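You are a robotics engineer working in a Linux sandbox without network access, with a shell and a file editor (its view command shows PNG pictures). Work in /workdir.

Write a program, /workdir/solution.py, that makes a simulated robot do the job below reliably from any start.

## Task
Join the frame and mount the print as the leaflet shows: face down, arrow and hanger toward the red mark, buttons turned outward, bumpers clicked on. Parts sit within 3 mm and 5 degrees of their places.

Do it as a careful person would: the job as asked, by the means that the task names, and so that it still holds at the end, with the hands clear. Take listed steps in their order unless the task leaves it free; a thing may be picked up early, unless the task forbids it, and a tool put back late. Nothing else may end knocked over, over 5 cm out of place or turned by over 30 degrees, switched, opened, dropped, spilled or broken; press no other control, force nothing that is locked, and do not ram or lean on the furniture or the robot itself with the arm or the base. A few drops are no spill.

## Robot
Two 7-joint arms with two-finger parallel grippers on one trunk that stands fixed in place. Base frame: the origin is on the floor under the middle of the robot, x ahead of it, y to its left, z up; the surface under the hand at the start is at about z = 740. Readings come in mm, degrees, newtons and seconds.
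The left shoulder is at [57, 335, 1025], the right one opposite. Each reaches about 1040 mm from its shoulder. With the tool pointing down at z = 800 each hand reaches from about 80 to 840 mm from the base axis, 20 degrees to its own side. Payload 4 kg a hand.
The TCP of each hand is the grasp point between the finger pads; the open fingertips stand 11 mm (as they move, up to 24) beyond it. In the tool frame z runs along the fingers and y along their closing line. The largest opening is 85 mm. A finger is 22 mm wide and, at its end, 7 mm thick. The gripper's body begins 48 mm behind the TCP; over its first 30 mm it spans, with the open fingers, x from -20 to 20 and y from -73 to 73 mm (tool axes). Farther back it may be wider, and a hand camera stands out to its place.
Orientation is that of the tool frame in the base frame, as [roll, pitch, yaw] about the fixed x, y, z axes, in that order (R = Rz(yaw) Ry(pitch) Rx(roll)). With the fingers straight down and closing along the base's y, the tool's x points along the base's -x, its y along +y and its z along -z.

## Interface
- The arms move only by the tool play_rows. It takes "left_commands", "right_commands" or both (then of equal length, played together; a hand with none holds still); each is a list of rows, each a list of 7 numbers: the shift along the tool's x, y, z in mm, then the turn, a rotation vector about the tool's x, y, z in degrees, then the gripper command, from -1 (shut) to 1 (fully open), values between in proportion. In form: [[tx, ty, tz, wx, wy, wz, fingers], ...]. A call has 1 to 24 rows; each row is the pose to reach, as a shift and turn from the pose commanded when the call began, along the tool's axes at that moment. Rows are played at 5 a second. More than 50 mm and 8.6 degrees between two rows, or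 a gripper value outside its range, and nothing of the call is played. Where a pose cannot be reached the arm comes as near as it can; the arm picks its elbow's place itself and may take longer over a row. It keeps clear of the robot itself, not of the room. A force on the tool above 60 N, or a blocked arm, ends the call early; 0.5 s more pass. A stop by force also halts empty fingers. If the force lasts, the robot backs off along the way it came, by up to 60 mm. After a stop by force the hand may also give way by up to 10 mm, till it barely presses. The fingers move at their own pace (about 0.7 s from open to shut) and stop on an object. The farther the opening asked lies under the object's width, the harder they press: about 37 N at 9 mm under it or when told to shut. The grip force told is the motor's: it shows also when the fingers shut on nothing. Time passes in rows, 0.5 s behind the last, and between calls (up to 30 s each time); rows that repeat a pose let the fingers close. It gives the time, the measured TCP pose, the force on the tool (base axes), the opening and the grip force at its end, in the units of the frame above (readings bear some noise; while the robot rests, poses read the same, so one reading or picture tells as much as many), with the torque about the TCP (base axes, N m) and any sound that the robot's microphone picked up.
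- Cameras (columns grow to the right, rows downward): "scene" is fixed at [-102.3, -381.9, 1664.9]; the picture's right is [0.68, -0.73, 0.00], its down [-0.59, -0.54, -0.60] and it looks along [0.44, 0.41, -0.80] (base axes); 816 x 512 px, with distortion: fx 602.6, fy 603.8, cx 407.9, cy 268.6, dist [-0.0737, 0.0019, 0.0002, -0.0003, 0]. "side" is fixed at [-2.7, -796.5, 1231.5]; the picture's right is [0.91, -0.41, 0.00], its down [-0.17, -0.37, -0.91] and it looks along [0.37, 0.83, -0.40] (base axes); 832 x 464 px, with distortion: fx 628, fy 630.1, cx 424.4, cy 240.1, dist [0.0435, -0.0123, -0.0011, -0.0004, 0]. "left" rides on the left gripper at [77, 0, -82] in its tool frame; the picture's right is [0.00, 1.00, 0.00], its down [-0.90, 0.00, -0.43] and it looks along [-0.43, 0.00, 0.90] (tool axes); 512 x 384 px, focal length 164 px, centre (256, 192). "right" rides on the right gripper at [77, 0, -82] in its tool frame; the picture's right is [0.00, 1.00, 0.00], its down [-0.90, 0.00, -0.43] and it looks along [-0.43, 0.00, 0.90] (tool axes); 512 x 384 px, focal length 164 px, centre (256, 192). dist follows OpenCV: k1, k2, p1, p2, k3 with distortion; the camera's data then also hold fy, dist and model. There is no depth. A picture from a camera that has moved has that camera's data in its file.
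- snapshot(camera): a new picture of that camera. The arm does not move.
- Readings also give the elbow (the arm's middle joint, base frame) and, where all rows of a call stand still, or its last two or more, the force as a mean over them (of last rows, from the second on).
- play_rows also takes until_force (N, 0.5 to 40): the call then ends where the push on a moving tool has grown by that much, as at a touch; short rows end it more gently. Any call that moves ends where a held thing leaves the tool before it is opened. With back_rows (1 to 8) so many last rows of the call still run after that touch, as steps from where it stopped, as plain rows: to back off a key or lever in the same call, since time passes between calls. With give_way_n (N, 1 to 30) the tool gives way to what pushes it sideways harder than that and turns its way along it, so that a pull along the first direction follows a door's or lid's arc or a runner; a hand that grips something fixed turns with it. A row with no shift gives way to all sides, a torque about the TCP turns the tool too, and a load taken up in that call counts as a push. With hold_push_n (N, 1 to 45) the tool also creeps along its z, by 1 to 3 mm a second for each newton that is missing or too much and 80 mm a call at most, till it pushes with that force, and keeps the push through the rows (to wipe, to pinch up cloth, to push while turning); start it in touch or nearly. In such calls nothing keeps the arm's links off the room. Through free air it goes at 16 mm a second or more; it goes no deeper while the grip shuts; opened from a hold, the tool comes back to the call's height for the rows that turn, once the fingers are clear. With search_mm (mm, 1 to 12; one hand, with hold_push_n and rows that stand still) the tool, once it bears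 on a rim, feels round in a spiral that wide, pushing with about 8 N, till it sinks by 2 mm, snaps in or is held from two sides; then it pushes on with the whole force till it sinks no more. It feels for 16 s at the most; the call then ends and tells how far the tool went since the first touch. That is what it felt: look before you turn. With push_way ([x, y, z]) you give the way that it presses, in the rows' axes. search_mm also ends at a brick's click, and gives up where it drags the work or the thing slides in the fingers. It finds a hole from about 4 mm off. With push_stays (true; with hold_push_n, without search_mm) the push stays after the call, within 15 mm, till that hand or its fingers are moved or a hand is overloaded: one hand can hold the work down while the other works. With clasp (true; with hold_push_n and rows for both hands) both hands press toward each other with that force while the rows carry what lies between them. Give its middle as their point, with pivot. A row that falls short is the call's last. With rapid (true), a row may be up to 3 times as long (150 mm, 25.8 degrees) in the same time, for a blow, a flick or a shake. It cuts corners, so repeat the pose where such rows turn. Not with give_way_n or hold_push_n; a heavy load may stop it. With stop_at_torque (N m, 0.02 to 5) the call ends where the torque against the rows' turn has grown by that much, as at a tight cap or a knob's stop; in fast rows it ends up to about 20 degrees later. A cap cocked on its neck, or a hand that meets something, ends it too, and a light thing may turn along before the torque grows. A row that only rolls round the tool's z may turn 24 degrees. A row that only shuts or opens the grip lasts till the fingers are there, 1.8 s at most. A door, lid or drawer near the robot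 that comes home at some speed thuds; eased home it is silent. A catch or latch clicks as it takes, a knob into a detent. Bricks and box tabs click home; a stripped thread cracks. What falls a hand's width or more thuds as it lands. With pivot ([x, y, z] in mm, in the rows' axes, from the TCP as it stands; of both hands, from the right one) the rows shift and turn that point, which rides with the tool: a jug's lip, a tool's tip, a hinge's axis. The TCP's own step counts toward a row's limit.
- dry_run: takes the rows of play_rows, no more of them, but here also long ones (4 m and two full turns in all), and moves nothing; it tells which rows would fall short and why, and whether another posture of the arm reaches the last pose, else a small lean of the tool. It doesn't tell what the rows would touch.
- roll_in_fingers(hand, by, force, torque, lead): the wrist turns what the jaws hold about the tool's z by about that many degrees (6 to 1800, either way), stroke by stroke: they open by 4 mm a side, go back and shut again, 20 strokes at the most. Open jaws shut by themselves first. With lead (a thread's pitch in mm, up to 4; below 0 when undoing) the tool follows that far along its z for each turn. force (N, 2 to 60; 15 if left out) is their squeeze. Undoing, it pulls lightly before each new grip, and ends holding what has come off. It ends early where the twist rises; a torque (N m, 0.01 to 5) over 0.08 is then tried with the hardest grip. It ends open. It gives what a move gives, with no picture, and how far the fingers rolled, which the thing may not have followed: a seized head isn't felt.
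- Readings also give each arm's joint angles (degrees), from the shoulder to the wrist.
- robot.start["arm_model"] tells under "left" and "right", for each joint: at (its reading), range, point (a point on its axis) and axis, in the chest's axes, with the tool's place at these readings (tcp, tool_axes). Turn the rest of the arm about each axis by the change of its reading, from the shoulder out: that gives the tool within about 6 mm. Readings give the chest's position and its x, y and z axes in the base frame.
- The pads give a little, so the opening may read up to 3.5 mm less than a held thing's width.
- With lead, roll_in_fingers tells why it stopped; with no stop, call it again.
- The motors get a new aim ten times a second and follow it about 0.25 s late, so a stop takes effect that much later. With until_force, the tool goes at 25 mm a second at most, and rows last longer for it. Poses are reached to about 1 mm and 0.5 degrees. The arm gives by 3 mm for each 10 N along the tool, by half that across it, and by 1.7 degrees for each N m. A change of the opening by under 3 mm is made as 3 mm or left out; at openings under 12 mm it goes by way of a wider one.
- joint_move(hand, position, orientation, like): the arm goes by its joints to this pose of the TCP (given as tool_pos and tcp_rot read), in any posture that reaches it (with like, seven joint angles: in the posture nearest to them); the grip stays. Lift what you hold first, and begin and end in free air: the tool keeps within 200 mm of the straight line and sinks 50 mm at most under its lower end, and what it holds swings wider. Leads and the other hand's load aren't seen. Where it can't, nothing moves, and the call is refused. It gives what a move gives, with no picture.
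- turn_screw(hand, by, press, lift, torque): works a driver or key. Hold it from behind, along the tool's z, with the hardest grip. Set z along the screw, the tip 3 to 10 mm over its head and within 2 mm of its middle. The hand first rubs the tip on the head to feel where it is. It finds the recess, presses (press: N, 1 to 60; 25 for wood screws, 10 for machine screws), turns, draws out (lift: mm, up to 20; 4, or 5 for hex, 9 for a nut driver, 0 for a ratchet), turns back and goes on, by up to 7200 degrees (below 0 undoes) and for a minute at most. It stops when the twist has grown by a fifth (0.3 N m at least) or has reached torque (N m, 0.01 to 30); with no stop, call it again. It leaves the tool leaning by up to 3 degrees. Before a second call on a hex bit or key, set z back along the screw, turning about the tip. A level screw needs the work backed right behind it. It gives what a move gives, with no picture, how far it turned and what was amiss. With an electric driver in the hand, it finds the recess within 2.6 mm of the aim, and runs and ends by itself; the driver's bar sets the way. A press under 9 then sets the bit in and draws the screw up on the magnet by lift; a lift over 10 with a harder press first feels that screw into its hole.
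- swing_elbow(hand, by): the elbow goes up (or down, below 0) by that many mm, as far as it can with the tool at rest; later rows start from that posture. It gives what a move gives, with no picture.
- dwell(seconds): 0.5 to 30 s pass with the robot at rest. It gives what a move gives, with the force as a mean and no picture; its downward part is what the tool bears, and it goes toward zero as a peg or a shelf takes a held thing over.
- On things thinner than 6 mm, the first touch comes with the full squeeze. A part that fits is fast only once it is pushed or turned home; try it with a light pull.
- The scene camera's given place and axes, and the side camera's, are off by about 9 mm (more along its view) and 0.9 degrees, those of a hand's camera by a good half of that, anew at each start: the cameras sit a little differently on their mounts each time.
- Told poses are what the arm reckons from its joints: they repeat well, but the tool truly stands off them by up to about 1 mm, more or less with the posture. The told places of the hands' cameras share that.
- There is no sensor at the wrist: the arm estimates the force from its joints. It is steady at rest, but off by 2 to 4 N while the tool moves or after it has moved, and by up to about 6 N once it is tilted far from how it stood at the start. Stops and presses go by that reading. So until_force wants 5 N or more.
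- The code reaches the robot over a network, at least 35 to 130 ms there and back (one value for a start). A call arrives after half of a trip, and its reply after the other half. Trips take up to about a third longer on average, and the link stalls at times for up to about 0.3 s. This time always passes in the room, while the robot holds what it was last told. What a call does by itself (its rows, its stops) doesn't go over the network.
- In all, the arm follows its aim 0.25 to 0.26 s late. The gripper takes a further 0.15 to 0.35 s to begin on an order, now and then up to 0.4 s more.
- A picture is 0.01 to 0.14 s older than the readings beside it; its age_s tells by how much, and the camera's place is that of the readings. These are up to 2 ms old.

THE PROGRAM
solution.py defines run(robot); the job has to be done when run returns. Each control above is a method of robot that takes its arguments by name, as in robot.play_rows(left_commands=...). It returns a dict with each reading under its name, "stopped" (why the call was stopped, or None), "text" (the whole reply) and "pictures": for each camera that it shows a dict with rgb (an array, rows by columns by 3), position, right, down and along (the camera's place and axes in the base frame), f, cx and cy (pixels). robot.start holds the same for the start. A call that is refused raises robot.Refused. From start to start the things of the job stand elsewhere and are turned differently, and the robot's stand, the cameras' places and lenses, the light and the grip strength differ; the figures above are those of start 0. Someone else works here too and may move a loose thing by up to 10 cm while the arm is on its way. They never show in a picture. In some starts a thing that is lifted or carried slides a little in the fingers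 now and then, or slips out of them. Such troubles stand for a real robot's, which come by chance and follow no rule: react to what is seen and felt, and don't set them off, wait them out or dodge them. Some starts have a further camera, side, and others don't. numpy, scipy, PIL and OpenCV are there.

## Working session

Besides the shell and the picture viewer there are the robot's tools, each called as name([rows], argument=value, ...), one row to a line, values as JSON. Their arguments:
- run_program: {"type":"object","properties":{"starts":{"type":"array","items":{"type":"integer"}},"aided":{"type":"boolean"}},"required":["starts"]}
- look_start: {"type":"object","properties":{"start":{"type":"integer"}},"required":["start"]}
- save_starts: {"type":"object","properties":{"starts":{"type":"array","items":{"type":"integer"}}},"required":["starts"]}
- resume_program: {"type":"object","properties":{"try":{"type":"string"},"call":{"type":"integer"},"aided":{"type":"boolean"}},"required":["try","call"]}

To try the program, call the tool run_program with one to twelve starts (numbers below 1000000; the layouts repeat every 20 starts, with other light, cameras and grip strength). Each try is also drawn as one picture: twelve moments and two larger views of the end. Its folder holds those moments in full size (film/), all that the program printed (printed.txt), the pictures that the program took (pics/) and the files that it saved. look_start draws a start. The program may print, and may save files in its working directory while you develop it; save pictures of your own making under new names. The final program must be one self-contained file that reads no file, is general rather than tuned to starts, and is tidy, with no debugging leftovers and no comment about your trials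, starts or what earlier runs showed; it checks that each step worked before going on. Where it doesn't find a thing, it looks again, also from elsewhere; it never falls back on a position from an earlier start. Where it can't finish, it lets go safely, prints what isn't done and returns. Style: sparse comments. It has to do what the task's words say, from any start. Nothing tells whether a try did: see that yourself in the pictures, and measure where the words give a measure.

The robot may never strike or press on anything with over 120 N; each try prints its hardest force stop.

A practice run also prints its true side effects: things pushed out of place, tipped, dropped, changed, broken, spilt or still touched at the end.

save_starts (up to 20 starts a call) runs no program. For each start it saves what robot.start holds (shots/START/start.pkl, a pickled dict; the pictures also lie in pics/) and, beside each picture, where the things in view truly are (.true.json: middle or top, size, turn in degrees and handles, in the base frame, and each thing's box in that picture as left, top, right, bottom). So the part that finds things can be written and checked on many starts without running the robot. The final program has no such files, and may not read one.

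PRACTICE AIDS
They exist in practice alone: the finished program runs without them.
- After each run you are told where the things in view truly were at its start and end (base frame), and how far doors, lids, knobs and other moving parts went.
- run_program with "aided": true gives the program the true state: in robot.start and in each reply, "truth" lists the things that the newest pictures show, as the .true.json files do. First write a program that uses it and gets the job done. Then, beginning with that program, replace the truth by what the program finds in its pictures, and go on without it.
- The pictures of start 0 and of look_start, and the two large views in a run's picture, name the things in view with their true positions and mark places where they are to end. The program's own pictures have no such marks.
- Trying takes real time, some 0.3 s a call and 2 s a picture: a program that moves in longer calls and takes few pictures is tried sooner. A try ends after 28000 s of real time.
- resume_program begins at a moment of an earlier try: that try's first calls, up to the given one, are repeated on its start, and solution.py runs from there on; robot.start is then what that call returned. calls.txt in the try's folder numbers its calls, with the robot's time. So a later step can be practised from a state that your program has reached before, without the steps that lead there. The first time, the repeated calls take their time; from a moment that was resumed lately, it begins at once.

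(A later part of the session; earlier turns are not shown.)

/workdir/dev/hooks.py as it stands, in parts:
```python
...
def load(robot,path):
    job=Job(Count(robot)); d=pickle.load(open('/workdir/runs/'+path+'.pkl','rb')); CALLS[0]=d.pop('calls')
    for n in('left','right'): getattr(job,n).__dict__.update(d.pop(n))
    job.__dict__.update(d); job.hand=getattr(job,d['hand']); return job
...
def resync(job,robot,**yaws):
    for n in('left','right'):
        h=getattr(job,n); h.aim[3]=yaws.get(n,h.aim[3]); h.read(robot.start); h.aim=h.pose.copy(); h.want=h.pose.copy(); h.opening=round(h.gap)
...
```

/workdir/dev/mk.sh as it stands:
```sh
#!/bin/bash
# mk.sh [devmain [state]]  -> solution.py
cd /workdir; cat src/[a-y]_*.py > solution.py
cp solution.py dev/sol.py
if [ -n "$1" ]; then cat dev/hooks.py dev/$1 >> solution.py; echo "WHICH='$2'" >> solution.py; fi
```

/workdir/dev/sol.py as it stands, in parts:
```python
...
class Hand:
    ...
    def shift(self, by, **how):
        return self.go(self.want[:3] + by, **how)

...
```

```bash
cd /workdir; for s in 35 55 41 42 44 48; do echo == $s; n=$(grep -n "^STATE 5" runs/047_start$s/log.txt | cut -d: -f1); grep "^named" runs/047_start$s/log.txt; tail -n +$n runs/047_start$s/log.txt | grep -E "^(#[0-9]+|!!) l" | head -6 | cut -c1-250; done
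```

```text
== 35
named [-165.17 294.74 0. -78.03 294.33 0. 6.56 294.55 1. 91.87 295. 0. ]
#624 l [424.9 393.97 960. 90.01 0. 0. ] err [-0.39 -0.8 -0. -0.11 -0.2 0. ] gap 26.0 F [ 0.3 3. -0.5] T [-0.4 0.05 0.19] q [-30 16 -25 107 8 59 92]
#625 l [424.9 393.97 920.67 90.01 0. 0. ] err [-0.49 -0.7 -0.28 -0.11 -0.2 0. ] gap 26.0 F [-0.6 2. 0.7] T [ 0.04 -0.12 0.1 ] q [-29 19 -24 111 10 52 90]
#626 l [424.9 393.97 885.67 90.01 -0. 0. ] err [-0.19 -0.1 0.52 -0.11 -0.2 0. ] gap 26.0 F [0.1 1.7 0.5] T [-0.15 -0.05 0.09] {'until_force': 7} q [-28 23 -23 114 12 46 88]
#627 l [424.9 393.97 885.67 90.01 -0. 0. ] err [-0.59 -0. 0.42 -0.11 -0.2 0.3 ] gap 1.3 F [-1. 1.5 0.2] T [-0.12 0.24 0.18] {'bears': True} q [-28 23 -23 114 12 46 88]
!! l [ 424.9 393.97 1025.67 90.01 0. 0. ] pose [ 424.81 394.07 1025.5 89.9 -0.2 -0.2 ] Upset('the left hand was stopped: stopped in row 4 (left hand): the held thing left the tool; the commanded pose is now the measured one')
#631 l [ 424.81 394.07 1025.5 89.9 -0.2 -0.2 ] err [ 0. 0. 0.1 -0. 0. 0.2] gap 26.0 F [ 0.3 1.4 -1. ] T [-0.07 0. 0.18] {'bears': True} q [-32 12 -26 98 5 71 95]
== 55
named [-165.22 294.52 0. -78.12 295. 0. 6.5 295.05 1. 91.55 295.46 0. ]
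#614 l [424.7 396.35 960. 90.1 0. 0. ] err [ 0.59 -0.62 -0.9 -0.1 0.2 0.1 ] gap 25.9 F [ 0.4 -0.4 -0.4] T [ 0.27 -0.05 0.16] q [-32 16 -28 107 9 59 91]
#615 l [424.7 396.35 920.67 90.1 0. 0. ] err [-0.71 0.28 -0.58 -0.1 0.1 0.1 ] gap 25.9 F [ 0.8 0.6 -0.7] T [0.02 0.09 0.1 ] q [-31 20 -27 111 11 52 89]
#616 l [424.7 396.35 885.67 90.1 0. -0. ] err [-0.11 0.18 -0.58 -0.1 0.1 0.1 ] gap 25.9 F [0.4 0.6 0.4] T [0.02 0. 0.22] {'until_force': 7} q [-30 23 -26 114 14 46 86]
#617 l [424.7 396.35 885.67 90.1 0. -0. ] err [-0.61 0.18 -0.48 0. 0.1 0.4 ] gap 1.3 F [-0.7 0.6 0.2] T [0.01 0.24 0.22] {'bears': True} q [-30 23 -25 114 14 46 86]
!! l [ 424.7 396.35 1025.67 90.1 0. 0. ] pose [ 424.29 396.03 1008.9 90.1 0.1 -0.1 ] Upset('the left hand was stopped: stopped in row 4 (left hand): the held thing left the tool; the commanded pose is now the measured one')
#621 l [ 424.29 396.03 1008.9 90.1 0.1 -0.1 ] err [ 0. 0. 0. 0. -0. 0.2] gap 25.9 F [ 1.2 1.2 -1. ] T [-0.01 0.12 -0.02] {'bears': True} q [-34 13 -28 101 7 68 93]
== 41
named [-164.41 295.12 0. -77.88 294.36 0. 7.31 294.42 1. 92.46 294.59 0. ]
#562 l [474.66 343.95 960. 90.12 0. 0. ] err [-1.04 1.13 1.3 -0.02 -0. 0.1 ] gap 26.0 F [-0.4 -0.5 -0.3] T [ 0.06 -0.2 0. ] q [ -2 19 0 100 0 61 92]
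#563 l [474.66 343.95 920.67 90.12 0. 0. ] err [-0.44 0.03 0.62 -0.02 -0. 0.1 ] gap 26.0 F [-0.5 -0.7 0.1] T [ 0.11 -0.14 0.11] q [ -2 22 0 104 0 54 92]
#564 l [474.66 343.95 885.67 90.12 0. 0. ] err [-0.44 -0.17 -0.18 -0.02 -0. 0.1 ] gap 26.0 F [ 0.9 -1.2 1.1] T [0.17 0.01 0.06] {'until_force': 7} q [ -2 25 0 107 0 48 92]
#565 l [474.66 343.95 885.67 90.12 0. 0. ] err [-0.64 -0.17 0.02 -0.02 -0. 0.2 ] gap 1.2 F [ 0.3 -1. 1.1] T [0.12 0.08 0.07] {'bears': True} q [ -2 25 0 107 0 48 92]
#566 l [ 474.66 343.95 1025.67 90.12 0. 0. ] err [-0.14 0.13 0.82 -0.12 -0.1 0.1 ] gap 1.2 F [ 0.3 0.2 -1.3] T [ 0.01 -0.12 0.09] q [-3 16 -1 92 0 73 92]
#568 l [ 474.66 343.95 1025.67 270.12 0. 0. ] err [-0.44 -0.47 -0.08 0.28 0. -0.1 ] gap 1.2 F [ 1.2 -0.5 -0.9] T [0.04 0.07 0. ] q [ 21 16 31 93 -9 73 -79]
== 42
named [-165.51 295.46 0. -78.79 295.13 0. 6.06 295.12 1. 91.34 295.39 0. ]
#509 l [423.69 343.23 960. 89.91 0. 0. ] err [-1.37 0.99 -0.2 0.09 -0.2 0. ] gap 26.0 F [-1.2 -0.4 2. ] T [ 0.02 -0.24 0.02] q [-26 16 -29 108 9 59 83]
#510 l [423.69 343.23 920.67 89.91 0. 0. ] err [-0.37 -0.11 0.32 0.19 -0.2 0.1 ] gap 26.0 F [ 0.3 -0.4 0.1] T [0.02 0.09 0.06] q [-25 19 -28 112 11 52 81]
#511 l [423.69 343.23 885.67 89.91 0. 0. ] err [-0.37 0.49 -0.38 0.09 -0.2 0. ] gap 26.0 F [ 1.9 -0.3 -0.1] T [0.1 0.21 0.05] {'until_force': 7} q [-23 23 -27 115 14 46 78]
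#512 l [423.69 343.23 885.67 89.91 0. 0. ] err [-0.57 0.59 -0.18 0.09 -0.2 0.2 ] gap 1.3 F [ 1.3 -0.4 0.4] T [0.04 0.34 0.04] {'bears': True} q [-23 23 -27 115 14 46 78]
#513 l [ 423.69 343.23 1025.67 89.91 0. 0. ] err [-0.37 0.49 -0.18 0.19 -0.3 -0. ] gap 1.3 F [ 0.1 -0.6 -0.4] T [0.14 0.01 0.03] q [-27 11 -30 99 6 71 86]
#515 l [ 423.69 343.23 1025.67 269.91 -0. 0. ] err [-0.07 0.59 -0.38 -0.01 -0.1 -0.2 ] gap 1.3 F [ 0.3 -1.7 0.8] T [0.21 0.05 0.07] q [ -7 9 -5 100 1 70 -88]
== 44
named [-165.04 294.77 0. -77.84 294.75 0. 6.93 295.27 1. 92.38 295.3 0. ]
#504 l [424.1 445.39 960. 90.19 -0. 0. ] err [-0.87 0.72 0.1 -0.19 -0.3 -0. ] gap 26.0 F [ 0. -1.7 0.2] T [ 0.15 -0.05 0.16] q [-58 24 -54 104 22 63 85]
#505 l [424.1 445.39 920.67 90.19 0. 0. ] err [-0.57 -0.18 -0.88 -0.19 -0.3 0.1 ] gap 26.0 F [-0.1 -1.6 -1.2] T [0.31 0.04 0.02] q [-55 28 -52 108 25 57 82]
#506 l [424.1 445.39 885.67 90.19 0. 0. ] err [-0.17 -0.28 -0.18 0.31 0.1 0.2 ] gap 26.0 F [-1.6 -3.1 0.7] T [ 0.53 -0.25 -0.02] {'until_force': 7} q [-52 31 -49 111 30 52 77]
#507 l [424.1 445.39 885.67 90.19 0. 0. ] err [-0.37 -0.28 -0.18 0.11 0.1 0.3 ] gap 1.2 F [-2.5 -2.4 0.2] T [ 0.44 -0.21 -0.19] {'bears': True} q [-52 31 -50 111 30 52 77]
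#508 l [ 424.1 445.39 1025.67 90.19 0. 0. ] err [ 0.13 -0.18 0.12 0.31 0.2 0.1 ] gap 1.2 F [ 1. -1.7 -1.3] T [0.09 0.01 0.09] q [-60 20 -57 96 18 74 89]
#510 l [ 424.1 445.39 1025.67 270.19 0. 0. ] err [-0.07 -0.28 0.12 0.11 0. -0.1 ] gap 1.2 F [-0.7 -1.6 -1.8] T [-0.07 -0.25 -0.02] q [-35 13 -21 97 5 71 -78]
== 48
named [-164.3 295.78 0. -77.61 294.46 0. 7.14 294.38 1. 92.36 294.26 0. ]
#691 l [473.3 444.59 960. 90.14 0. 0. ] err [-0.62 -0.08 1.3 0.27 0.2 0.3 ] gap 26.0 F [-2. -1.2 1.3] T [ 0.13 -0.37 -0.04] q [-37 24 -30 96 14 64 92]
#692 l [473.3 444.59 920.67 90.14 0. 0. ] err [-0.82 -0.18 0.42 0.27 0.2 0.3 ] gap 26.0 F [-2.3 0.3 -0.5] T [-0.03 -0.34 0. ] q [-36 27 -29 100 16 57 90]
#693 l [473.3 444.59 885.67 90.14 0. 0. ] err [-0.72 0.12 0.52 0.37 0.2 0.2 ] gap 26.0 F [-0.5 1.1 0.3] T [-0.22 -0.17 0.05] {'until_force': 7} q [-35 30 -28 103 18 52 88]
#694 l [473.3 444.59 885.67 90.14 0. 0. ] err [-0.92 -0.08 0.22 0.17 0.2 0.1 ] gap 1.1 F [-2.6 0.1 -0.2] T [-0.13 -0.15 -0.03] {'bears': True} q [-35 30 -28 103 18 51 89]
#695 l [ 473.3 444.59 1025.67 90.14 0. 0. ] err [-0.82 -0.18 0.92 0.26 0.2 -0.1 ] gap 1.1 F [-0.1 -1.1 0.6] T [ 0.17 -0.12 -0.1 ] q [-38 20 -31 88 11 74 95]
#697 l [ 473.3 444.59 1025.67 270.14 -0. 0. ] err [-0.22 0.02 0.52 0.06 0. 0. ] gap 1.1 F [-1. -0.3 -1.6] T [ 0.01 -0.13 -0.08] q [-14 18 3 89 -1 73 -74]
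```

```bash
cd /workdir; n=$(grep -n "^STATE 7" runs/047_start52/log.txt | cut -d: -f1); tail -n +$n runs/047_start52/log.txt | sed -n 8,42p | cut -c1-230; echo; n=$(grep -n "^STATE 7" runs/047_start48/log.txt | cut -d: -f1); tail -n +$n runs/047_start48/log.txt | sed -n 14,38p | cut -c1-200
```

```text
#456 r [302.77 265.5 915. -90.03 90. -0.05] err [ 0.13 -0.1 -1. -0.17 -0. -0.26] gap 26.3 F [-2.2 1.9 -5. ] T [ 0.82 -0.27 -0.35] q [ 6 98 -72 116 32 -37 69]
#457 r [302.77 280.5 855. -90.03 90. -0.05] err [ 0.43 0.1 0.5 -0.27 -0. -0.42] gap 26.3 F [-2.5 4.7 -2.4] T [ 0.38 -0.08 -0.53] q [ 7 107 -71 110 40 -34 70]
#458 r [302.79 310.5 855. -90.03 90. -0.05] err [-0.19 0.9 0.5 -0.17 -0. -0.26] gap 26.3 F [-1.4 2.6 -4.2] T [ 0.63 -0.33 -0.32] {'until_force': 7} q [ 11 106 -72 106 39 -33 68]
#459 r [302.79 310.5 855. -90.03 90. -0.05] err [-0.29 0.4 0.4 0.33 -0. 0.53] gap 2.0 F [-2.6 3.5 -3. ] T [ 0.67 -0.07 -0.57] {'bears': True} q [ 11 106 -73 106 40 -32 68]
edge 2.0
#460 r [302.79 310.5 905. -90.03 90. -0.05] err [-0.69 0.2 0.4 0.33 -0. 0.53] gap 2.0 F [-2.4 3.2 -5.2] T [ 0.7 -0.16 -0.58] q [ 11 99 -74 109 32 -34 69]
#461 r [357.39 83.44 930. -90.03 90. -0.05] err [-0.09 0.66 -0.2 0.03 0. 0.05] gap 2.0 F [-1.2 3.4 -4.7] T [ 0.63 -0.14 -0.11] q [-28 100 -74 128 43 -14 64]
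#463 r [ 505.36 33.35 930. -180.03 75. -0.05] err [ 0.44 0.65 0.3 0.06 -0.2 -0.32] gap 2.0 F [-2.2 4.2 -4.2] T [ 0.3 -0.27 -0.5 ] q [-29 75 -68 105 -34 21 32]
#464 r [ 513.68 21.44 905.63 -186.41 65.2 5.24] err [-0.78 0.66 -0.23 0.07 0.19 -0.04] gap 2.0 F [-2. 2. -3.5] T [ 0.38 -0.22 -0.42] q [-23 65 -55 98 -35 32 17]
#465 r [ 513.68 21.44 873.63 -186.41 65.2 5.24] err [-0.58 0.26 -0.43 -0.04 0.1 0.08] gap 2.0 F [-1.9 3.3 -4.1] T [ 0.34 -0.32 -0.29] q [-23 69 -54 98 -34 30 19]

#466 r [ 513.68 21.44 854.63 -186.41 65.2 5.24] err [-0.18 0.56 -0.43 -0.03 0. 0.09] gap 2.0 F [-2.2 2.4 -3.3] T [ 0.33 -0.32 -0.4 ] {'bears': True} q [-22 71 -54 98 -33 29 21]
#467 r [ 523.18 21.43 854.63 -186.41 65.2 5.24] err [-0.08 -0.43 -0.43 0.35 0.15 0.9 ] gap 2.0 F [-3.1 1.9 -3.3] T [ 0.36 -0.22 -0.15] {'bears': True} q [-22 71 -53 95 -33 32 20]
#468 r [ 508.35 21.44 851.16 -180.03 65. -0.04] err [-0.05 -0.94 -0.36 -0.1 0.2 -0.24] gap 2.0 F [-3.3 2. -5.3] T [ 0.7 -0.37 -0.59] {'bears': True} q [-26 74 -59 104 -31 19 30]
#469 r [ 506.36 29.44 849.16 -180.03 65. -0.04] err [-0.46 0.06 -0.06 -0.1 0.2 -0.24] gap 2.0 F [-1.3 3.2 -3.3] T [ 0.15 -0.4 -0.33] {'bears': True} q [-25 74 -60 104 -32 17 30]
#470 r [ 505.86 29.44 846.66 -180.03 65. -0.04] err [ 0.04 -0.04 -0.26 -0.1 0.2 -0.24] gap 2.0 F [-1.7 2.7 -4.2] T [ 0.4 -0.33 -0.23] {'bears': True} q [-25 75 -60 104 -31 17 31]
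#471 r [ 505.86 29.44 846.66 -180.03 65. -0.04] err [ 0.04 -0.04 -0.36 -0.1 0.2 -0.24] gap 40.0 F [-1.6 2.4 -3.9] T [ 0.46 -0.29 -0.22] {'bears': True} q [-25 75 -60 104 -31 17 31]
#472 r [ 505.36 29.03 833.67 -180.03 58. -0.04] err [-0.86 -0.63 -0.07 -0.17 -0. -0.17] gap 40.0 F [-2.5 2. -2.4] T [ 0.22 -0.33 -0.26] {'bears': True} q [-20 68 -54 104 -32 17 26]
#473 r [ 505.36 29.96 819.09 -180.03 48. -0.03] err [-0.66 -0.26 -0.19 -0.25 0.1 0.01] gap 40.0 F [-1.4 3.2 -3.7] T [ 0. -0.26 -0.03] {'bears': True} q [-11 59 -44 102 -32 18 18]
#474 r [ 505.36 34.84 810.8 -180.03 30. -0.02] err [-0.06 -0.24 -0.6 -0.07 -0.1 -0.03] gap 40.0 F [-2.9 -0.6 -1.2] T [ 0.24 -0.42 -0.37] {'bears': True} q [ 12 47 -20 96 -26 28 -3]
#475 r [ 505.37 38.78 804.89 -180.03 15. -0.01] err [ 0.93 -3.38 4.2 0.05 1.3 -0.09] gap 43.1 F [-3.5 -6.2 5.8] T [ 0.6 -0.23 0.09] {'bears': True} q [ 29 45 -4 88 -17 39 -19]
#476 r [ 505.37 40.35 804.74 -180.03 0. 0. ] err [ 2.73 -2.75 9.36 0.34 2.7 -0.09] gap 45.9 F [-2.8 -8.8 12.5] T [1.36 0.05 0.23] {'bears': True} q [ 42 48 6 77 -9 53 -32]
#477 r [ 505.37 40.35 801.74 -180.03 0. 0. ] err [ 2.53 -2.85 11.26 0.34 3.1 -0.18] gap 45.9 F [ -5. -10.9 13.5] T [ 1.68 -0.06 0.34] {'bears': True} q [ 41 48 6 78 -9 53 -32]
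#478 r [ 505.37 44.35 801.74 -180.03 0. 0. ] err [ 2.93 -6.75 11.06 0.34 3.1 -0.18] gap 45.9 F [ -4.2 -17.3 15.1] T [1.77 0.08 0.36] {'bears': True} q [ 41 48 6 78 -9 53 -32]
!! r [ 505.37 44.35 835. -180.03 0. 0. ] pose [ 505.6 40.8 836.2 -180.1 -0. -0.1] Upset('the right hand was stopped: stopped in row 1 (right hand): the held thing left the tool; the commanded pose is now the measured one')
#480 r [ 505.6 40.8 940. -180.1 0. 0. ] err [ 0.4 -0.5 -0.1 -0.1 -0. -0.1] gap 40.0 F [-0.3 0.3 -0.4] T [ 0.06 -0.14 -0.03] q [ 44 41 9 66 -6 73 -36]
#481 r [ 420. -430. 1070. -90. 0. 0.] err [-1.6 0.4 1.4 0. -0.2 -0.1] gap 40.0 F [-0.6 2.6 -1.5] T [-0.38 -0.07 -0.06] q [-40 11 -30 92 6 79 100]
#482 l [ 419.03 429.65 1070.76 90.06 0.03 0. ] err [-0.84 -1.62 0.54 0.14 -0.03 -0. ] gap 26.0 F [-0.2 0.4 -2. ] T [-0.01 -0.17 -0.19] {'bears': True} q [-14 9 1 92 0 79 105]
#483 l [ 420. 430. 1100. 90. 0. 0.] err [-1.11 -0.86 0.8 0.2 -0. 0. ] gap 26.0 F [-1.1 0.6 -1.2] T [-0.19 -0.28 -0.25] q [-14 8 2 88 0 84 105]
#484 l [ 420. 430. 1070. 90. 0. 0.] err [-0.11 0.04 0.5 0.2 -0. 0. ] gap 26.0 F [-1. 1.6 0.9] T [-0.22 -0.3 0.02] q [-14 9 1 92 0 79 106]
#485 r [ 420. -430. 1070. -90. 0. 0.] err [-0.8 0.2 -0.4 -0.2 -0.3 0. ] gap 40.0 F [-0.1 2.9 -1.2] T [-0.3 -0.11 0.12] q [-40 11 -30 92 6 79 99]

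#617 r [356.64 120.04 930. -89.89 90. 0.18] err [-0.54 0.86 -0.8 -0.19 0.1 -0.33] gap 2.1 F [-1.1 -0.6 -0.4] T [ 0.21 0. -0.02] q [-22 101 -76 125 34 -17 73]
#619 r [ 504.74 70.33 930. -179.89 75. 0.15] err [-0.44 -1.33 -1.6 -0.21 0. -0.28] gap 2.1 F [-0.9 -0.5 0.3] T [ 0.03 -0.1 -0.02] q [-25 77 -69 104 -35 17 31]
#620 r [ 513.09 58.44 905.63 -186.27 65.18 5.41] err [ 0.41 0.36 -0.53 0. 0.1 -0.25] gap 2.1 F [-0.7 -0.6 -0.8] T [ 0.21 -0.04 -0.03] q [-18 66 -56 97 -36 29 16]
#621 r [ 513.09 58.44 873.63 -186.27 65.18 5.41] err [ 0.01 -0.64 -0.43 -0.27 0.22 -0.06] gap 2.1 F [-0.7 -1.2 -0.1] T [ 0.23 -0.22 -0.02] q [-18 70 -55 97 -35 27 18]

#622 r [ 513.09 58.44 854.63 -186.27 65.18 5.41] err [-0.69 -0.14 -0.83 -0.32 0.12 0.01] gap 2.1 F [ 0.1 -0.4 -0.1] T [0.09 0. 0.04] {'bears': True} q [-18 72 -55 97 -35 26 20]
#623 r [ 522.59 58.46 854.63 -186.27 65.18 5.41] err [-1.89 0.84 -0.03 0.25 0.07 0.53] gap 2.1 F [-2.7 -0.2 -0.7] T [0.23 0.08 0.29] {'bears': True} q [-17 72 -54 94 -34 28 19]
#624 r [ 507.76 58.43 851.16 -179.89 65. 0.13] err [ 0.14 -1.03 0.04 0.05 -0.2 -0.07] gap 2.1 F [-0.3 0. 0.1] T [0.05 0.1 0.05] {'bears': True} q [-21 74 -60 102 -32 16 29]
#625 r [ 505.74 66.43 849.16 -179.89 65. 0.13] err [-0.54 0.37 0.24 -0.05 -0.2 -0.18] gap 2.1 F [-0.9 -1.6 -0.2] T [ 0.24 -0.06 0. ] {'bears': True} q [-20 75 -60 102 -32 14 29]
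#626 r [ 505.24 66.43 846.66 -179.89 65. 0.13] err [-0.14 0.07 0.44 -0.05 0. -0.18] gap 2.1 F [-1.3 -1.5 0.8] T [ 0.23 -0.15 -0.07] {'bears': True} q [-20 76 -60 102 -32 14 30]
#627 r [ 505.24 66.43 846.66 -179.89 65. 0.13] err [-0.14 -0.13 0.04 -0.05 0. -0.18] gap 40.1 F [-1.5 -1.2 0.3] T [ 0.23 -0.18 -0.17] {'bears': True} q [-20 76 -60 102 -32 14 30]
#628 r [ 504.75 66.01 833.67 -179.89 58. 0.11] err [-0.05 -0.11 -0.17 -0.33 0. 0.14] gap 40.1 F [ 0.3 -0.5 0.8] T [0.09 0.03 0.03] {'bears': True} q [-15 69 -54 102 -33 15 24]
#629 r [ 504.74 66.94 819.09 -179.89 48. 0.09] err [-0.24 -0.24 0.11 -0.05 0.1 0.3 ] gap 40.1 F [-0.9 -2.4 -0.4] T [ 0.45 -0.13 -0.11] {'bears': True} q [ -6 60 -44 100 -34 18 16]
#630 r [ 504.73 71.82 810.8 -179.89 30. 0.06] err [-0.43 0.18 0.5 0.19 -0.1 0.1 ] gap 40.1 F [-3.4 -1.2 2.6] T [ 0.15 -0.13 -0.19] {'bears': True} q [ 18 48 -18 92 -27 29 -6]
#631 r [ 504.73 75.77 804.89 -179.89 15. 0.03] err [ 0.47 -0.57 1.3 -0.04 -0.1 0.19] gap 40.5 F [-2.5 -2.7 5. ] T [ 0.19 -0.09 -0.09] {'bears': True} q [ 36 48 -1 82 -17 43 -24]
#632 r [ 504.72 77.33 804.74 -179.89 0. 0. ] err [-0.02 0.07 0.16 0.19 0.2 -0.1 ] gap 40.1 F [ 0.4 -0.8 0.7] T [ 0.15 0.09 -0.14] {'bears': True} q [ 47 53 9 69 -9 58 -36]
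#633 r [ 504.72 77.33 801.74 -179.89 0. 0. ] err [-0.12 -0.33 1.46 0.19 0.2 0. ] gap 40.1 F [-0.4 -0.1 3.1] T [-0.08 0.03 -0.15] {'bears': True} q [ 47 53 9 69 -9 58 -36]
#634 r [ 504.71 81.33 801.74 -179.89 0. 0. ] err [-0.01 -0.23 1.36 0.19 -0.1 -0.1 ] gap 40.1 F [ 1.3 -0.8 2.3] T [ 0.06 0.05 -0.03] {'bears': True} q [ 47 53 9 68 -8 59 -37]
#635 r [ 504.71 81.33 835. -179.89 0. 0. ] err [-0.11 -0.13 0.4 0.19 0. -0.1 ] gap 40.1 F [ 0.9 0. -0.6] T [ 0.04 0.19 -0.06] q [ 47 51 9 67 -8 63 -37]
#636 r [ 466.58 150.25 835. -179.89 0. 0. ] err [-0.88 0.45 0.1 0.09 -0.1 -0.1 ] gap 40.1 F [ 1.2 -0.2 0.9] T [ 0.09 0.24 -0.11] q [ 54 54 10 60 -8 67 -45]
#637 r [ 466.58 150.25 835. -179.89 0. 0. ] err [-0.58 0.15 0.6 0.09 0. -0.1 ] gap 40.1 F [ 1.3 -0.2 1.1] T [ 0.04 0.2 -0.08] q [ 54 54 10 60 -8 66 -45]
#638 r [ 416.58 150.16 816.6 -179.89 0. 0. ] err [ 0.02 -0.26 0.6 0.09 -0. -0. ] gap 40.1 F [ 1.2 -0.1 0.2] T [ 0.13 0.13 -0.09] q [ 58 51 9 70 -8 59 -48]
#639 r [ 416.59 150.08 816.78 -179.86 -0. -0. ] err [ 0.01 -0.28 0.42 -0.04 -0. -0. ] gap 0.0 F [ 1.3 -0.1 0.3] T [ 0.14 0.14 -0.09] {'bears': True} q [ 58 51 9 70 -8 59 -48]
#640 r [ 416.58 150.16 785.6 -179.89 0. 0. ] err [ 0.42 0.04 7. -0.01 -0. 0.1 ] gap 0.0 F [-0.3 -0.8 1.1] T [ 0.07 -0.06 -0.06] {'until_force': 6} TOUCH q [ 58 53 9 71 -9 57 -47]
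#641 r [ 416.58 150.16 785.6 -179.89 0. -0. ] err [ 0.32 0.04 7.1 0.09 -0. 0.1 ] gap 0.0 F [-0.4 -1.1 0.7] T [ 0.08 -0.03 -0.07] {'until_force': 6} TOUCH q [ 58 53 9 71 -9 57 -47]
```

```bash
cd /workdir; cat > dev/t8.py <<'E'
def run(robot):
    job=load(robot,'047_start35/state_5'); resync(job,robot,left=90,right=-90)
    hand=job.left; hand.opening=0
    def t(s):
        o=robot.snapshot(camera='scene'); print(s,[{k:v for k,v in t.items() if k not in('box','size','name')} for t in o['truth'] if 'print' in t['name']],hand.pose,hand.gap,hand.force,hand.robot.last['left_gripper_force'] if hasattr(hand.robot,'last') else '')
    t('grip')
    try:
        for k in range(7):
            hand.shift([0,0,20]); t(k)
    except Upset as e: print(e); t('lost')
    robot.dwell(seconds=1); t('end')
    robot.snapshot(camera='left')
E
dev/mk.sh t8.py; tail -3 runs/047_start55/printed.txt; sed -n 620,632p runs/047_start35/calls.txt | cut -c1-150
```

```text
Stopped, as the left hand was stopped: stopped in row 4 (left hand): the held thing left the tool; the commanded pose is now the measured one. Not done: laying in the print, laying in the back, turning the buttons, clicking on the bumpers.
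620 874.7 s play_rows
621 875.8 s dwell
622 875.9 s snapshot
623 877.6 s play_rows
624 879.3 s play_rows
625 880.2 s play_rows
626 882.2 s play_rows
627 883.6 s play_rows
628 885.0 s play_rows
629 886.5 s play_rows
630 890.0 s play_rows
631 891.4 s play_rows
632 892.3 s play_rows
```

resume_program(try="047_start35", call=627, aided=true)

```text
start 35: the program crashed; ended at 884 s after 1 calls; force stops 0; side effects: jf print is still touched; picture: runs/048_start35/film.png
truly, at the start (base frame, mm): long moulding middle [569.0, -258.0, 760.0], turned 77.0 degrees; long moulding middle [355.0, -200.0, 761.0], turned -90.0 degrees; short moulding middle [408.0, -148.0, 761.0], turned 91.0 degrees; short moulding middle [269.0, -289.0, 761.0], turned 65.0 degrees; butterfly key middle [331.0, 259.0, 758.0], turned 0.0 degrees; butterfly key middle [279.0, 186.0, 758.0], turned -25.0 degrees; butterfly key middle [268.0, 16.0, 758.0], turned 50.0 degrees; butterfly key middle [550.0, 13.0, 758.0], turned 10.0 degrees; acrylic sheet middle [252.0, 395.0, 817.0], turned -90.0 degrees; large window mount middle [338.0, 395.0, 817.0], turned -90.0 degrees; river print middle [423.0, 395.0, 817.0], turned 90.0 degrees; buttoned back middle [508.0, 395.0, 817.0], turned -90.0 degrees; wall bumper middle [260.0, 155.0, 757.0], turned 27.0 degrees; wall bumper middle [264.0, 91.0, 757.0], turned 163.0 degrees; upper right frame button middle [504.0, 353.0, 871.0], turned to -0.0 degrees (shut 90.0, open 0.0); right frame button middle [505.0, 316.0, 815.0], turned to -0.0 degrees (shut 90.0, open 0.0)
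truly, at the end (base frame, mm): long moulding middle [341.0, 100.0, 771.0], turned -90.0 degrees; long moulding middle [495.0, 100.0, 771.0], turned 90.0 degrees; short moulding middle [418.0, 202.0, 771.0], turned -180.0 degrees; short moulding middle [418.0, -2.0, 771.0], turned 0.0 degrees; butterfly key middle [499.0, -6.0, 775.0], turned 46.0 degrees; butterfly key middle [337.0, 206.0, 775.0], turned 45.0 degrees; butterfly key middle [499.0, 206.0, 775.0], turned 134.0 degrees; butterfly key middle [337.0, -6.0, 775.0], turned 134.0 degrees; acrylic sheet middle [418.0, 101.0, 768.0], turned -90.0 degrees; large window mount middle [418.0, 101.0, 770.0], turned -90.0 degrees; river print middle [423.0, 395.0, 817.0], turned 90.0 degrees; buttoned back middle [507.0, 395.0, 817.0], turned -90.0 degrees; wall bumper middle [260.0, 155.0, 757.0], turned 27.0 degrees; wall bumper middle [264.0, 91.0, 757.0], turned 163.0 degrees; upper left frame button middle [503.0, 433.0, 871.0], turned to -0.0 degrees (shut 90.0, open 0.0); upper right frame button middle [503.0, 353.0, 871.0], turned to -0.0 degrees (shut 90.0, open 0.0)
truly, parts that move: upper right frame button turns from 90 (shut) to 0 (open) degrees: -0 at the start, -0 to -0 on the way, -0 at the end; right frame button turns from 90 (shut) to 0 (open) degrees: -0 at the start, -0 to -0 on the way, 0 at the end; upper left frame button turns from 90 (shut) to 0 (open) degrees: -0 at the start, -0 to -0 on the way, -0 at the end
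Traceback (most recent call last):
  File "solution.py", line 1532, in run
    t('grip')
    ~^^^^^^^^
  File "solution.py", line 1531, in t
    o=robot.snapshot(camera='scene'); print(s,[{k:v for k,v in t.items() if k not in('box','size','name')} for t in o['truth'] if 'print' in t['name']],hand.pose,hand.gap,hand.force,hand.robot.last['left_gripper_force'] if hasattr(hand.robot,'last') else '')
                                                                                                                                                                                      ~~~~~~~~~~~~~~~^^^^^^^^^^^^^^^^^^^^^^
TypeError: 'function' object is not subscriptable
```

```bash
cd /workdir; sed -i "s/,hand.robot.last\['left_gripper_force'\] if hasattr(hand.robot,'last') else ''//" dev/t8.py; cat dev/t8.py; dev/mk.sh t8.py
```

```text
def run(robot):
    job=load(robot,'047_start35/state_5'); resync(job,robot,left=90,right=-90)
    hand=job.left; hand.opening=0
    def t(s):
        o=robot.snapshot(camera='scene'); print(s,[{k:v for k,v in t.items() if k not in('box','size','name')} for t in o['truth'] if 'print' in t['name']],hand.pose,hand.gap,hand.force)
    t('grip')
    try:
        for k in range(7):
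            hand.shift([0,0,20]); t(k)
    except Upset as e: print(e); t('lost')
    robot.dwell(seconds=1); t('end')
    robot.snapshot(camera='left')
```

resume_program(try="047_start35", call=627, aided=true)

```text
start 35: the program ran to its end; ended at 892 s after 18 calls; force stops 0; side effects: jf print is still touched; picture: runs/049_start35/film.png
truly, at the start (base frame, mm): long moulding middle [569.0, -258.0, 760.0], turned 77.0 degrees; long moulding middle [355.0, -200.0, 761.0], turned -90.0 degrees; short moulding middle [408.0, -148.0, 761.0], turned 91.0 degrees; short moulding middle [269.0, -289.0, 761.0], turned 65.0 degrees; butterfly key middle [331.0, 259.0, 758.0], turned 0.0 degrees; butterfly key middle [279.0, 186.0, 758.0], turned -25.0 degrees; butterfly key middle [268.0, 16.0, 758.0], turned 50.0 degrees; butterfly key middle [550.0, 13.0, 758.0], turned 10.0 degrees; acrylic sheet middle [252.0, 395.0, 817.0], turned -90.0 degrees; large window mount middle [338.0, 395.0, 817.0], turned -90.0 degrees; river print middle [423.0, 395.0, 817.0], turned 90.0 degrees; buttoned back middle [508.0, 395.0, 817.0], turned -90.0 degrees; wall bumper middle [260.0, 155.0, 757.0], turned 27.0 degrees; wall bumper middle [264.0, 91.0, 757.0], turned 163.0 degrees; upper right frame button middle [504.0, 353.0, 871.0], turned to -0.0 degrees (shut 90.0, open 0.0); right frame button middle [505.0, 316.0, 815.0], turned to -0.0 degrees (shut 90.0, open 0.0)
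truly, at the end (base frame, mm): long moulding middle [341.0, 100.0, 771.0], turned -90.0 degrees; long moulding middle [495.0, 100.0, 771.0], turned 90.0 degrees; short moulding middle [418.0, 202.0, 771.0], turned -180.0 degrees; short moulding middle [418.0, -2.0, 771.0], turned 0.0 degrees; butterfly key middle [499.0, -6.0, 775.0], turned 46.0 degrees; butterfly key middle [337.0, 206.0, 775.0], turned 45.0 degrees; butterfly key middle [499.0, 206.0, 775.0], turned 134.0 degrees; butterfly key middle [337.0, -6.0, 775.0], turned 134.0 degrees; acrylic sheet middle [418.0, 101.0, 768.0], turned -90.0 degrees; large window mount middle [418.0, 101.0, 770.0], turned -90.0 degrees; river print middle [423.0, 395.0, 957.0], turned 90.0 degrees; buttoned back middle [507.0, 395.0, 817.0], turned -90.0 degrees; wall bumper middle [260.0, 155.0, 757.0], turned 27.0 degrees; wall bumper middle [264.0, 91.0, 757.0], turned 163.0 degrees; joining jig middle [418.0, 100.0, 761.0], turned -90.0 degrees; upper left frame button middle [503.0, 433.0, 871.0], turned to -0.0 degrees (shut 90.0, open 0.0)
truly, parts that move: upper right frame button turns from 90 (shut) to 0 (open) degrees: -0 at the start, -0 to -0 on the way, -0 at the end; right frame button turns from 90 (shut) to 0 (open) degrees: -0 at the start, -0 to -0 on the way, -0 at the end; upper left frame button turns from 90 (shut) to 0 (open) degrees: -0 at the start, -0 to -0 on the way, -0 at the end
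grip [{'centre': [423.0, 395.0, 817.0], 'yaw': 90.0, 'tilt': 91, 'foot_top_z': [752.0, 882.0]}] [424.31 394.17 886.    89.9   -0.2    0.3 ] 1.3 [-1.   1.5  0.2]
0 [{'centre': [424.0, 395.0, 836.0], 'yaw': 90.0, 'tilt': 90, 'foot_top_z': [771.0, 901.0]}] [423.81 394.07 905.    89.9   -0.2    0.  ] 1.3 [-0.5  0.9 -0.3]
1 [{'centre': [424.0, 394.0, 857.0], 'yaw': 90.0, 'tilt': 90, 'foot_top_z': [791.0, 922.0]}] [424.21 393.37 925.5   89.9   -0.2    0.  ] 1.3 [-0.5  1.3 -2.3]
2 [{'centre': [424.0, 395.0, 877.0], 'yaw': 90.0, 'tilt': 90, 'foot_top_z': [812.0, 942.0]}] [423.61 393.77 946.5   89.9   -0.2    0.  ] 1.3 [-1.1  2.2 -1.5]
3 [{'centre': [424.0, 395.0, 897.0], 'yaw': 90.0, 'tilt': 90, 'foot_top_z': [832.0, 962.0]}] [424.31 393.97 966.1   89.9   -0.1    0.3 ] 1.3 [-0.7  1.   0. ]
4 [{'centre': [424.0, 395.0, 917.0], 'yaw': 90.0, 'tilt': 90, 'foot_top_z': [852.0, 982.0]}] [424.81 394.07 985.9   89.9   -0.1    0.4 ] 1.3 [-1.3  0.5 -1.5]
5 [{'centre': [423.0, 395.0, 937.0], 'yaw': 90.0, 'tilt': 90, 'foot_top_z': [871.0, 1002.0]}] [ 423.91  393.97 1005.9    89.9    -0.1     0.4 ] 1.3 [ 0.5  0.1 -1.5]
6 [{'centre': [423.0, 395.0, 957.0], 'yaw': 90.0, 'tilt': 90, 'foot_top_z': [892.0, 1022.0]}] [ 423.71  393.97 1026.     89.9    -0.1     0.4 ] 1.3 [-0.3  1.2 -1.6]
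end [{'centre': [423.0, 395.0, 957.0], 'yaw': 90.0, 'tilt': 90, 'foot_top_z': [891.0, 1022.0]}] [ 423.71  393.97 1026.     89.9    -0.1     0.4 ] 1.3 [-0.3  1.2 -1.6]
```

```bash
cd /workdir; n=$(grep -n "^STATE 2" runs/047_start50/log.txt | cut -d: -f1); tail -n +$n runs/047_start50/log.txt | grep -vE "^#" | cut -c1-200; cat src/c_view.py
```

```text
STATE 2 call 768
VIEW 73 left [468.96 168.22 879.13 89.9 0.1 -0.1 ]
jig [ -0. -11.83 0. 0.17] 0.7721518987341772
VIEW 74 left [448.89 66.14 904.33 0.3 -0.1 0.2 ]
specks [array([332.49, 100.45, 752. , 1. ])]
VIEW 75 left [409.95 99.98 822.6 0.3 -0. 0.3 ]
examined [332.49 100.45 752. ] 0.98031455 [332.26 101.27 752. 0. ] 0
plan 0.07500000000000014 left [332.26 101.27 777.76 150. -0. -0. ] 22.0 None
VIEW 76 left [332.74 100.73 832. 150. 0.17 -0.1 ]
pinch [332.26 101.27 777.76 150. -0. -0. ] 22.0 seen [332.46 100.98 752. 0. ] [ 0.2 -0.29 0. 0. ] 1.0
grip [ 0.35 -0. -25.7 0. ] 13.7
VIEW 77 left [375.35 122.34 822.5 135.3 -0.07 0.07]
VIEW 78 left [467.87 155.98 878.9 90. 0. -0.2 ]
jig [ 0.09 -12.89 0. -0.07] 0.5443037974683544
VIEW 79 left [452.8 213.08 822. 89.9 -0. -0.2 ]
examined [453.12 136.46 775. 0.15] 0.97404134 [454.58 139.07 775. 4. ] 0
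plan 0.02 left [454.58 139.07 800.76 139. -0. -0. ] 22.0 None
VIEW 80 left [454.96 138.01 854.83 138.8 -0.13 -0.15]
pinch [454.58 139.07 800.76 139. -0. -0. ] 22.0 seen [454.98 138.5 775. 4. ] [ 0.4 -0.57 0. 0. ] 1.0
grip [ 0.51 0. -28. 0. ] 13.7
VIEW 81 left [375.95 109.54 821.96 135.3 -0.21 0.07]
VIEW 82 left [467.96 143.59 879.43 89.9 -0.2 -0.1 ]
jig [-0.48 14.07 0. 0.17] 0.40145985401459855
VIEW 83 left [447.98 123.55 898.6 180. -0.3 0. ]
jig [-0.34 -1.61 0. 0.13] 0.24603174603174602
VIEW 84 left [488.17 123.28 899.47 -0. 0. -0.2 ]
jig [-0.1 -1.65 0. 0.05] 0.2047244094488189

class View:
    """A picture of a hand's camera, with its colours and its place corrected."""

    def __init__(self, picture, hand):
        self.rgb = balanced(picture["rgb"], hand.gain)
        self.f, self.centre = picture["f"], np.array([picture["cx"], picture["cy"]]) - 0.5
        self.told = picture["position"] - hand.datum, np.c_[picture["right"], picture["down"], picture["along"]]
        self.pose, self.gap = hand.pose.copy(), hand.gap
        self.pose[:3] = self.told[0] - axes(self.pose) @ [77, 0, -82]
        self.remount(hand.mount)
        self.mask_fingers(3 if hand.mount.any() else 8)

    def remount(self, mount):
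        self.eye = self.told[0] + self.told[1] @ mount[:3]
        self.frame = self.told[1] @ turn(mount[3:])

    def mask_fingers(self, m):
        t, g = tip(self.gap), self.gap / 2
        parts = [box((-20, 14 + m), (-40, 40), (-52 + m, -70))]
        for k in 1, -1:
            xs = -11 - m, 11 + m
            parts.append(np.r_[box(xs, (k * (g - m), k * (g + 8 + m)), [t + m]), box(xs, (k * (g - m), k * (g + 16 + m)), [t - 40])])
            parts.append(np.r_[box((-17 - m, 17 + m), (k * (g - m), k * (g + 28)), [t - 36]), box((-22, 22), (k * (8 - m), k * 80), [-62])])
        self.free = np.float32(~self.cover([self.pose[:3] + part @ axes(self.pose).T for part in parts]))
        self.free[345:] = 0

    @cached_property
    def soft(self):
        return cv2.GaussianBlur(self.rgb, (0, 0), 0.7)

    def cover(self, bodies):
        """The pixels that these convex bodies fill."""
        mask = np.zeros(self.rgb.shape[:2], np.uint8)
        for body in bodies:
            corners = np.round(16 * np.clip(self.pix(body), -2e4, 2e4)).astype(np.int32)
            cv2.fillConvexPoly(mask, cv2.convexHull(corners), 1, shift=4)
        return mask > 0

    def pix(self, points):
        d = (np.asarray(points, float) - self.eye) @ self.frame
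        return self.centre + self.f * d[..., :2] / np.maximum(d[..., 2:], 1e-3)

    def ground(self, uv, z):
        ray = (uv - self.centre) / self.f @ self.frame[:, :2].T + self.frame[:, 2]
        return self.eye + ray * (z - self.eye[2]) / np.minimum(ray[..., 2:], -1e-3)

    def plan(self, image, at, half, res):
        """The picture laid on the level plane through at; the first index runs along its x."""
        xs, ys = (np.arange(-h, h + res / 2, res) for h in half)
        grid = np.stack([*np.meshgrid(xs, ys, indexing="ij"), np.zeros((len(xs), len(ys)))], -1)
        uv = self.pix(placed(grid, at))
        return sample(image, uv), sample(self.free, uv) > 0.99, grid

    def edges(self, lines, image, reach, least):
        """Finds where the image falls off to the right of each line. Gives line, column, row, and the probes' count."""
        found, probes = [np.zeros((0, 3))], 0
        ks = np.arange(-reach - 2, reach + 2.01, 0.5)
        for i, (a, b) in enumerate(self.pix(lines)):
            length = np.linalg.norm(b - a)
            if not 3 < length < 3000:
                continue
            e = (b - a) / length
            n = np.array([-e[1], e[0]])
            mid = a + np.linspace(1.5, length - 1.5, int((length - 3) / 2) + 1)[:, None] * e
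            uv = mid[:, None] + ks[:, None] * n
            seen = sample(self.free, uv).min(1) > 0.99
            fall = -2 * ndimage.gaussian_filter1d(sum(sample(image, uv + w * e) for w in (-0.7, 0, 0.7)) / 3, 1.2, order=1)
            j = 4 + fall[:, 4:-4].argmax(1)
            before, peak, after = (fall[np.arange(len(j)), j + d] for d in (-1, 0, 1))
            d = ks[j] + 0.25 * (before - after) / np.minimum(before - 2 * peak + after, -1e-6)
            good = seen & (peak > least) & (peak >= before) & (peak >= after)
            found.append(np.c_[np.full(len(j), i), mid + d[:, None] * n][good])
            probes += seen.sum()
        return np.concatenate(found), probes

    def misfit(self, lines, found):
        uv = self.pix(lines)[found[:, 0].astype(int)]
        e, q = uv[:, 1] - uv[:, 0], found[:, 1:] - uv[:, 0]
        return (e[:, 0] * q[:, 1] - e[:, 1] * q[:, 0]) / np.linalg.norm(e, axis=1)


def balanced(raw, gain):
    """Overexposed channels are made up from the others, so that white stays white and wood stays warm."""
    rgb, full = raw * gain, raw > 250
    rgb = np.where(full, rgb.max(2, keepdims=True), rgb)
    red, green, blue = rgb.transpose(2, 0, 1)
    red[:] = np.maximum(red, full[..., 0] * green * np.sqrt(green / (blue + 1)))
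    rgb[full.all(2)] = 255
    return np.float32(np.minimum(rgb, 255))


def sample(image, uv):
    uv = np.clip(uv, -9, 9999).astype(np.float32)
    return cv2.remap(image, uv[..., 0], uv[..., 1], cv2.INTER_LINEAR)


def pale(view):
    return view.rgb.min(2)


def blue(view):
    return view.rgb[..., 2] - (view.rgb[..., 0] + view.rgb[..., 1]) / 2


def ruddy(view):
    return view.rgb @ np.float32([1, -1.55, 0.55])


def dark(view):
    return -view.rgb.max(2)


def tints(view, blur=0.8):
    """Log brightness, and the logs of red over green and of green over blue."""
    r, g, b = np.log(cv2.GaussianBlur(view.rgb, (0, 0), blur) + 6).transpose(2, 0, 1)
    return np.dstack([g, r - g, g - b])


def loop(n, first=0):
    return first + np.c_[np.arange(n), np.roll(np.arange(n), -1)]


def hull(view, points):
    order = cv2.convexHull(view.pix(points).astype(np.float32), returnPoints=False, clockwise=True)[:, 0]
    return np.c_[order, np.roll(order, -1)]


def fit(views, shape, guess, spread, feature, reaches, pairs=hull, least=3.0):
    """Fits shape(x) to the edges in the views. Gives x and the share of the outline that was found."""
    guess, spread = np.array(guess, float), np.array(spread, float)
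    x, loose = guess.copy(), spread > 0
    images = [feature(v) for v in views]
    for reach in reaches:
        points = shape(x)
        links = [pairs(v, points) if callable(pairs) else pairs for v in views]
        found, probes = zip(*[v.edges(points[k], im, reach, least) for v, k, im in zip(views, links, images)])
        soft = max(0.35, reach / 5)

        def errors(y):
            x[loose] = y
            points = shape(x)
            return np.concatenate([v.misfit(points[k], f) for v, k, f in zip(views, links, found)])

        def cost(y):
            e = errors(y)
            return np.r_[np.sign(e) * soft * np.sqrt(np.log1p((e / soft) ** 2)), 0.6 * (y - guess[loose]) / spread[loose]]

        e = errors(least_squares(cost, x[loose], max_nfev=40, x_scale=spread[loose]).x)
    return x, np.sum(np.abs(e) < 0.9) / max(sum(probes), 12)
```

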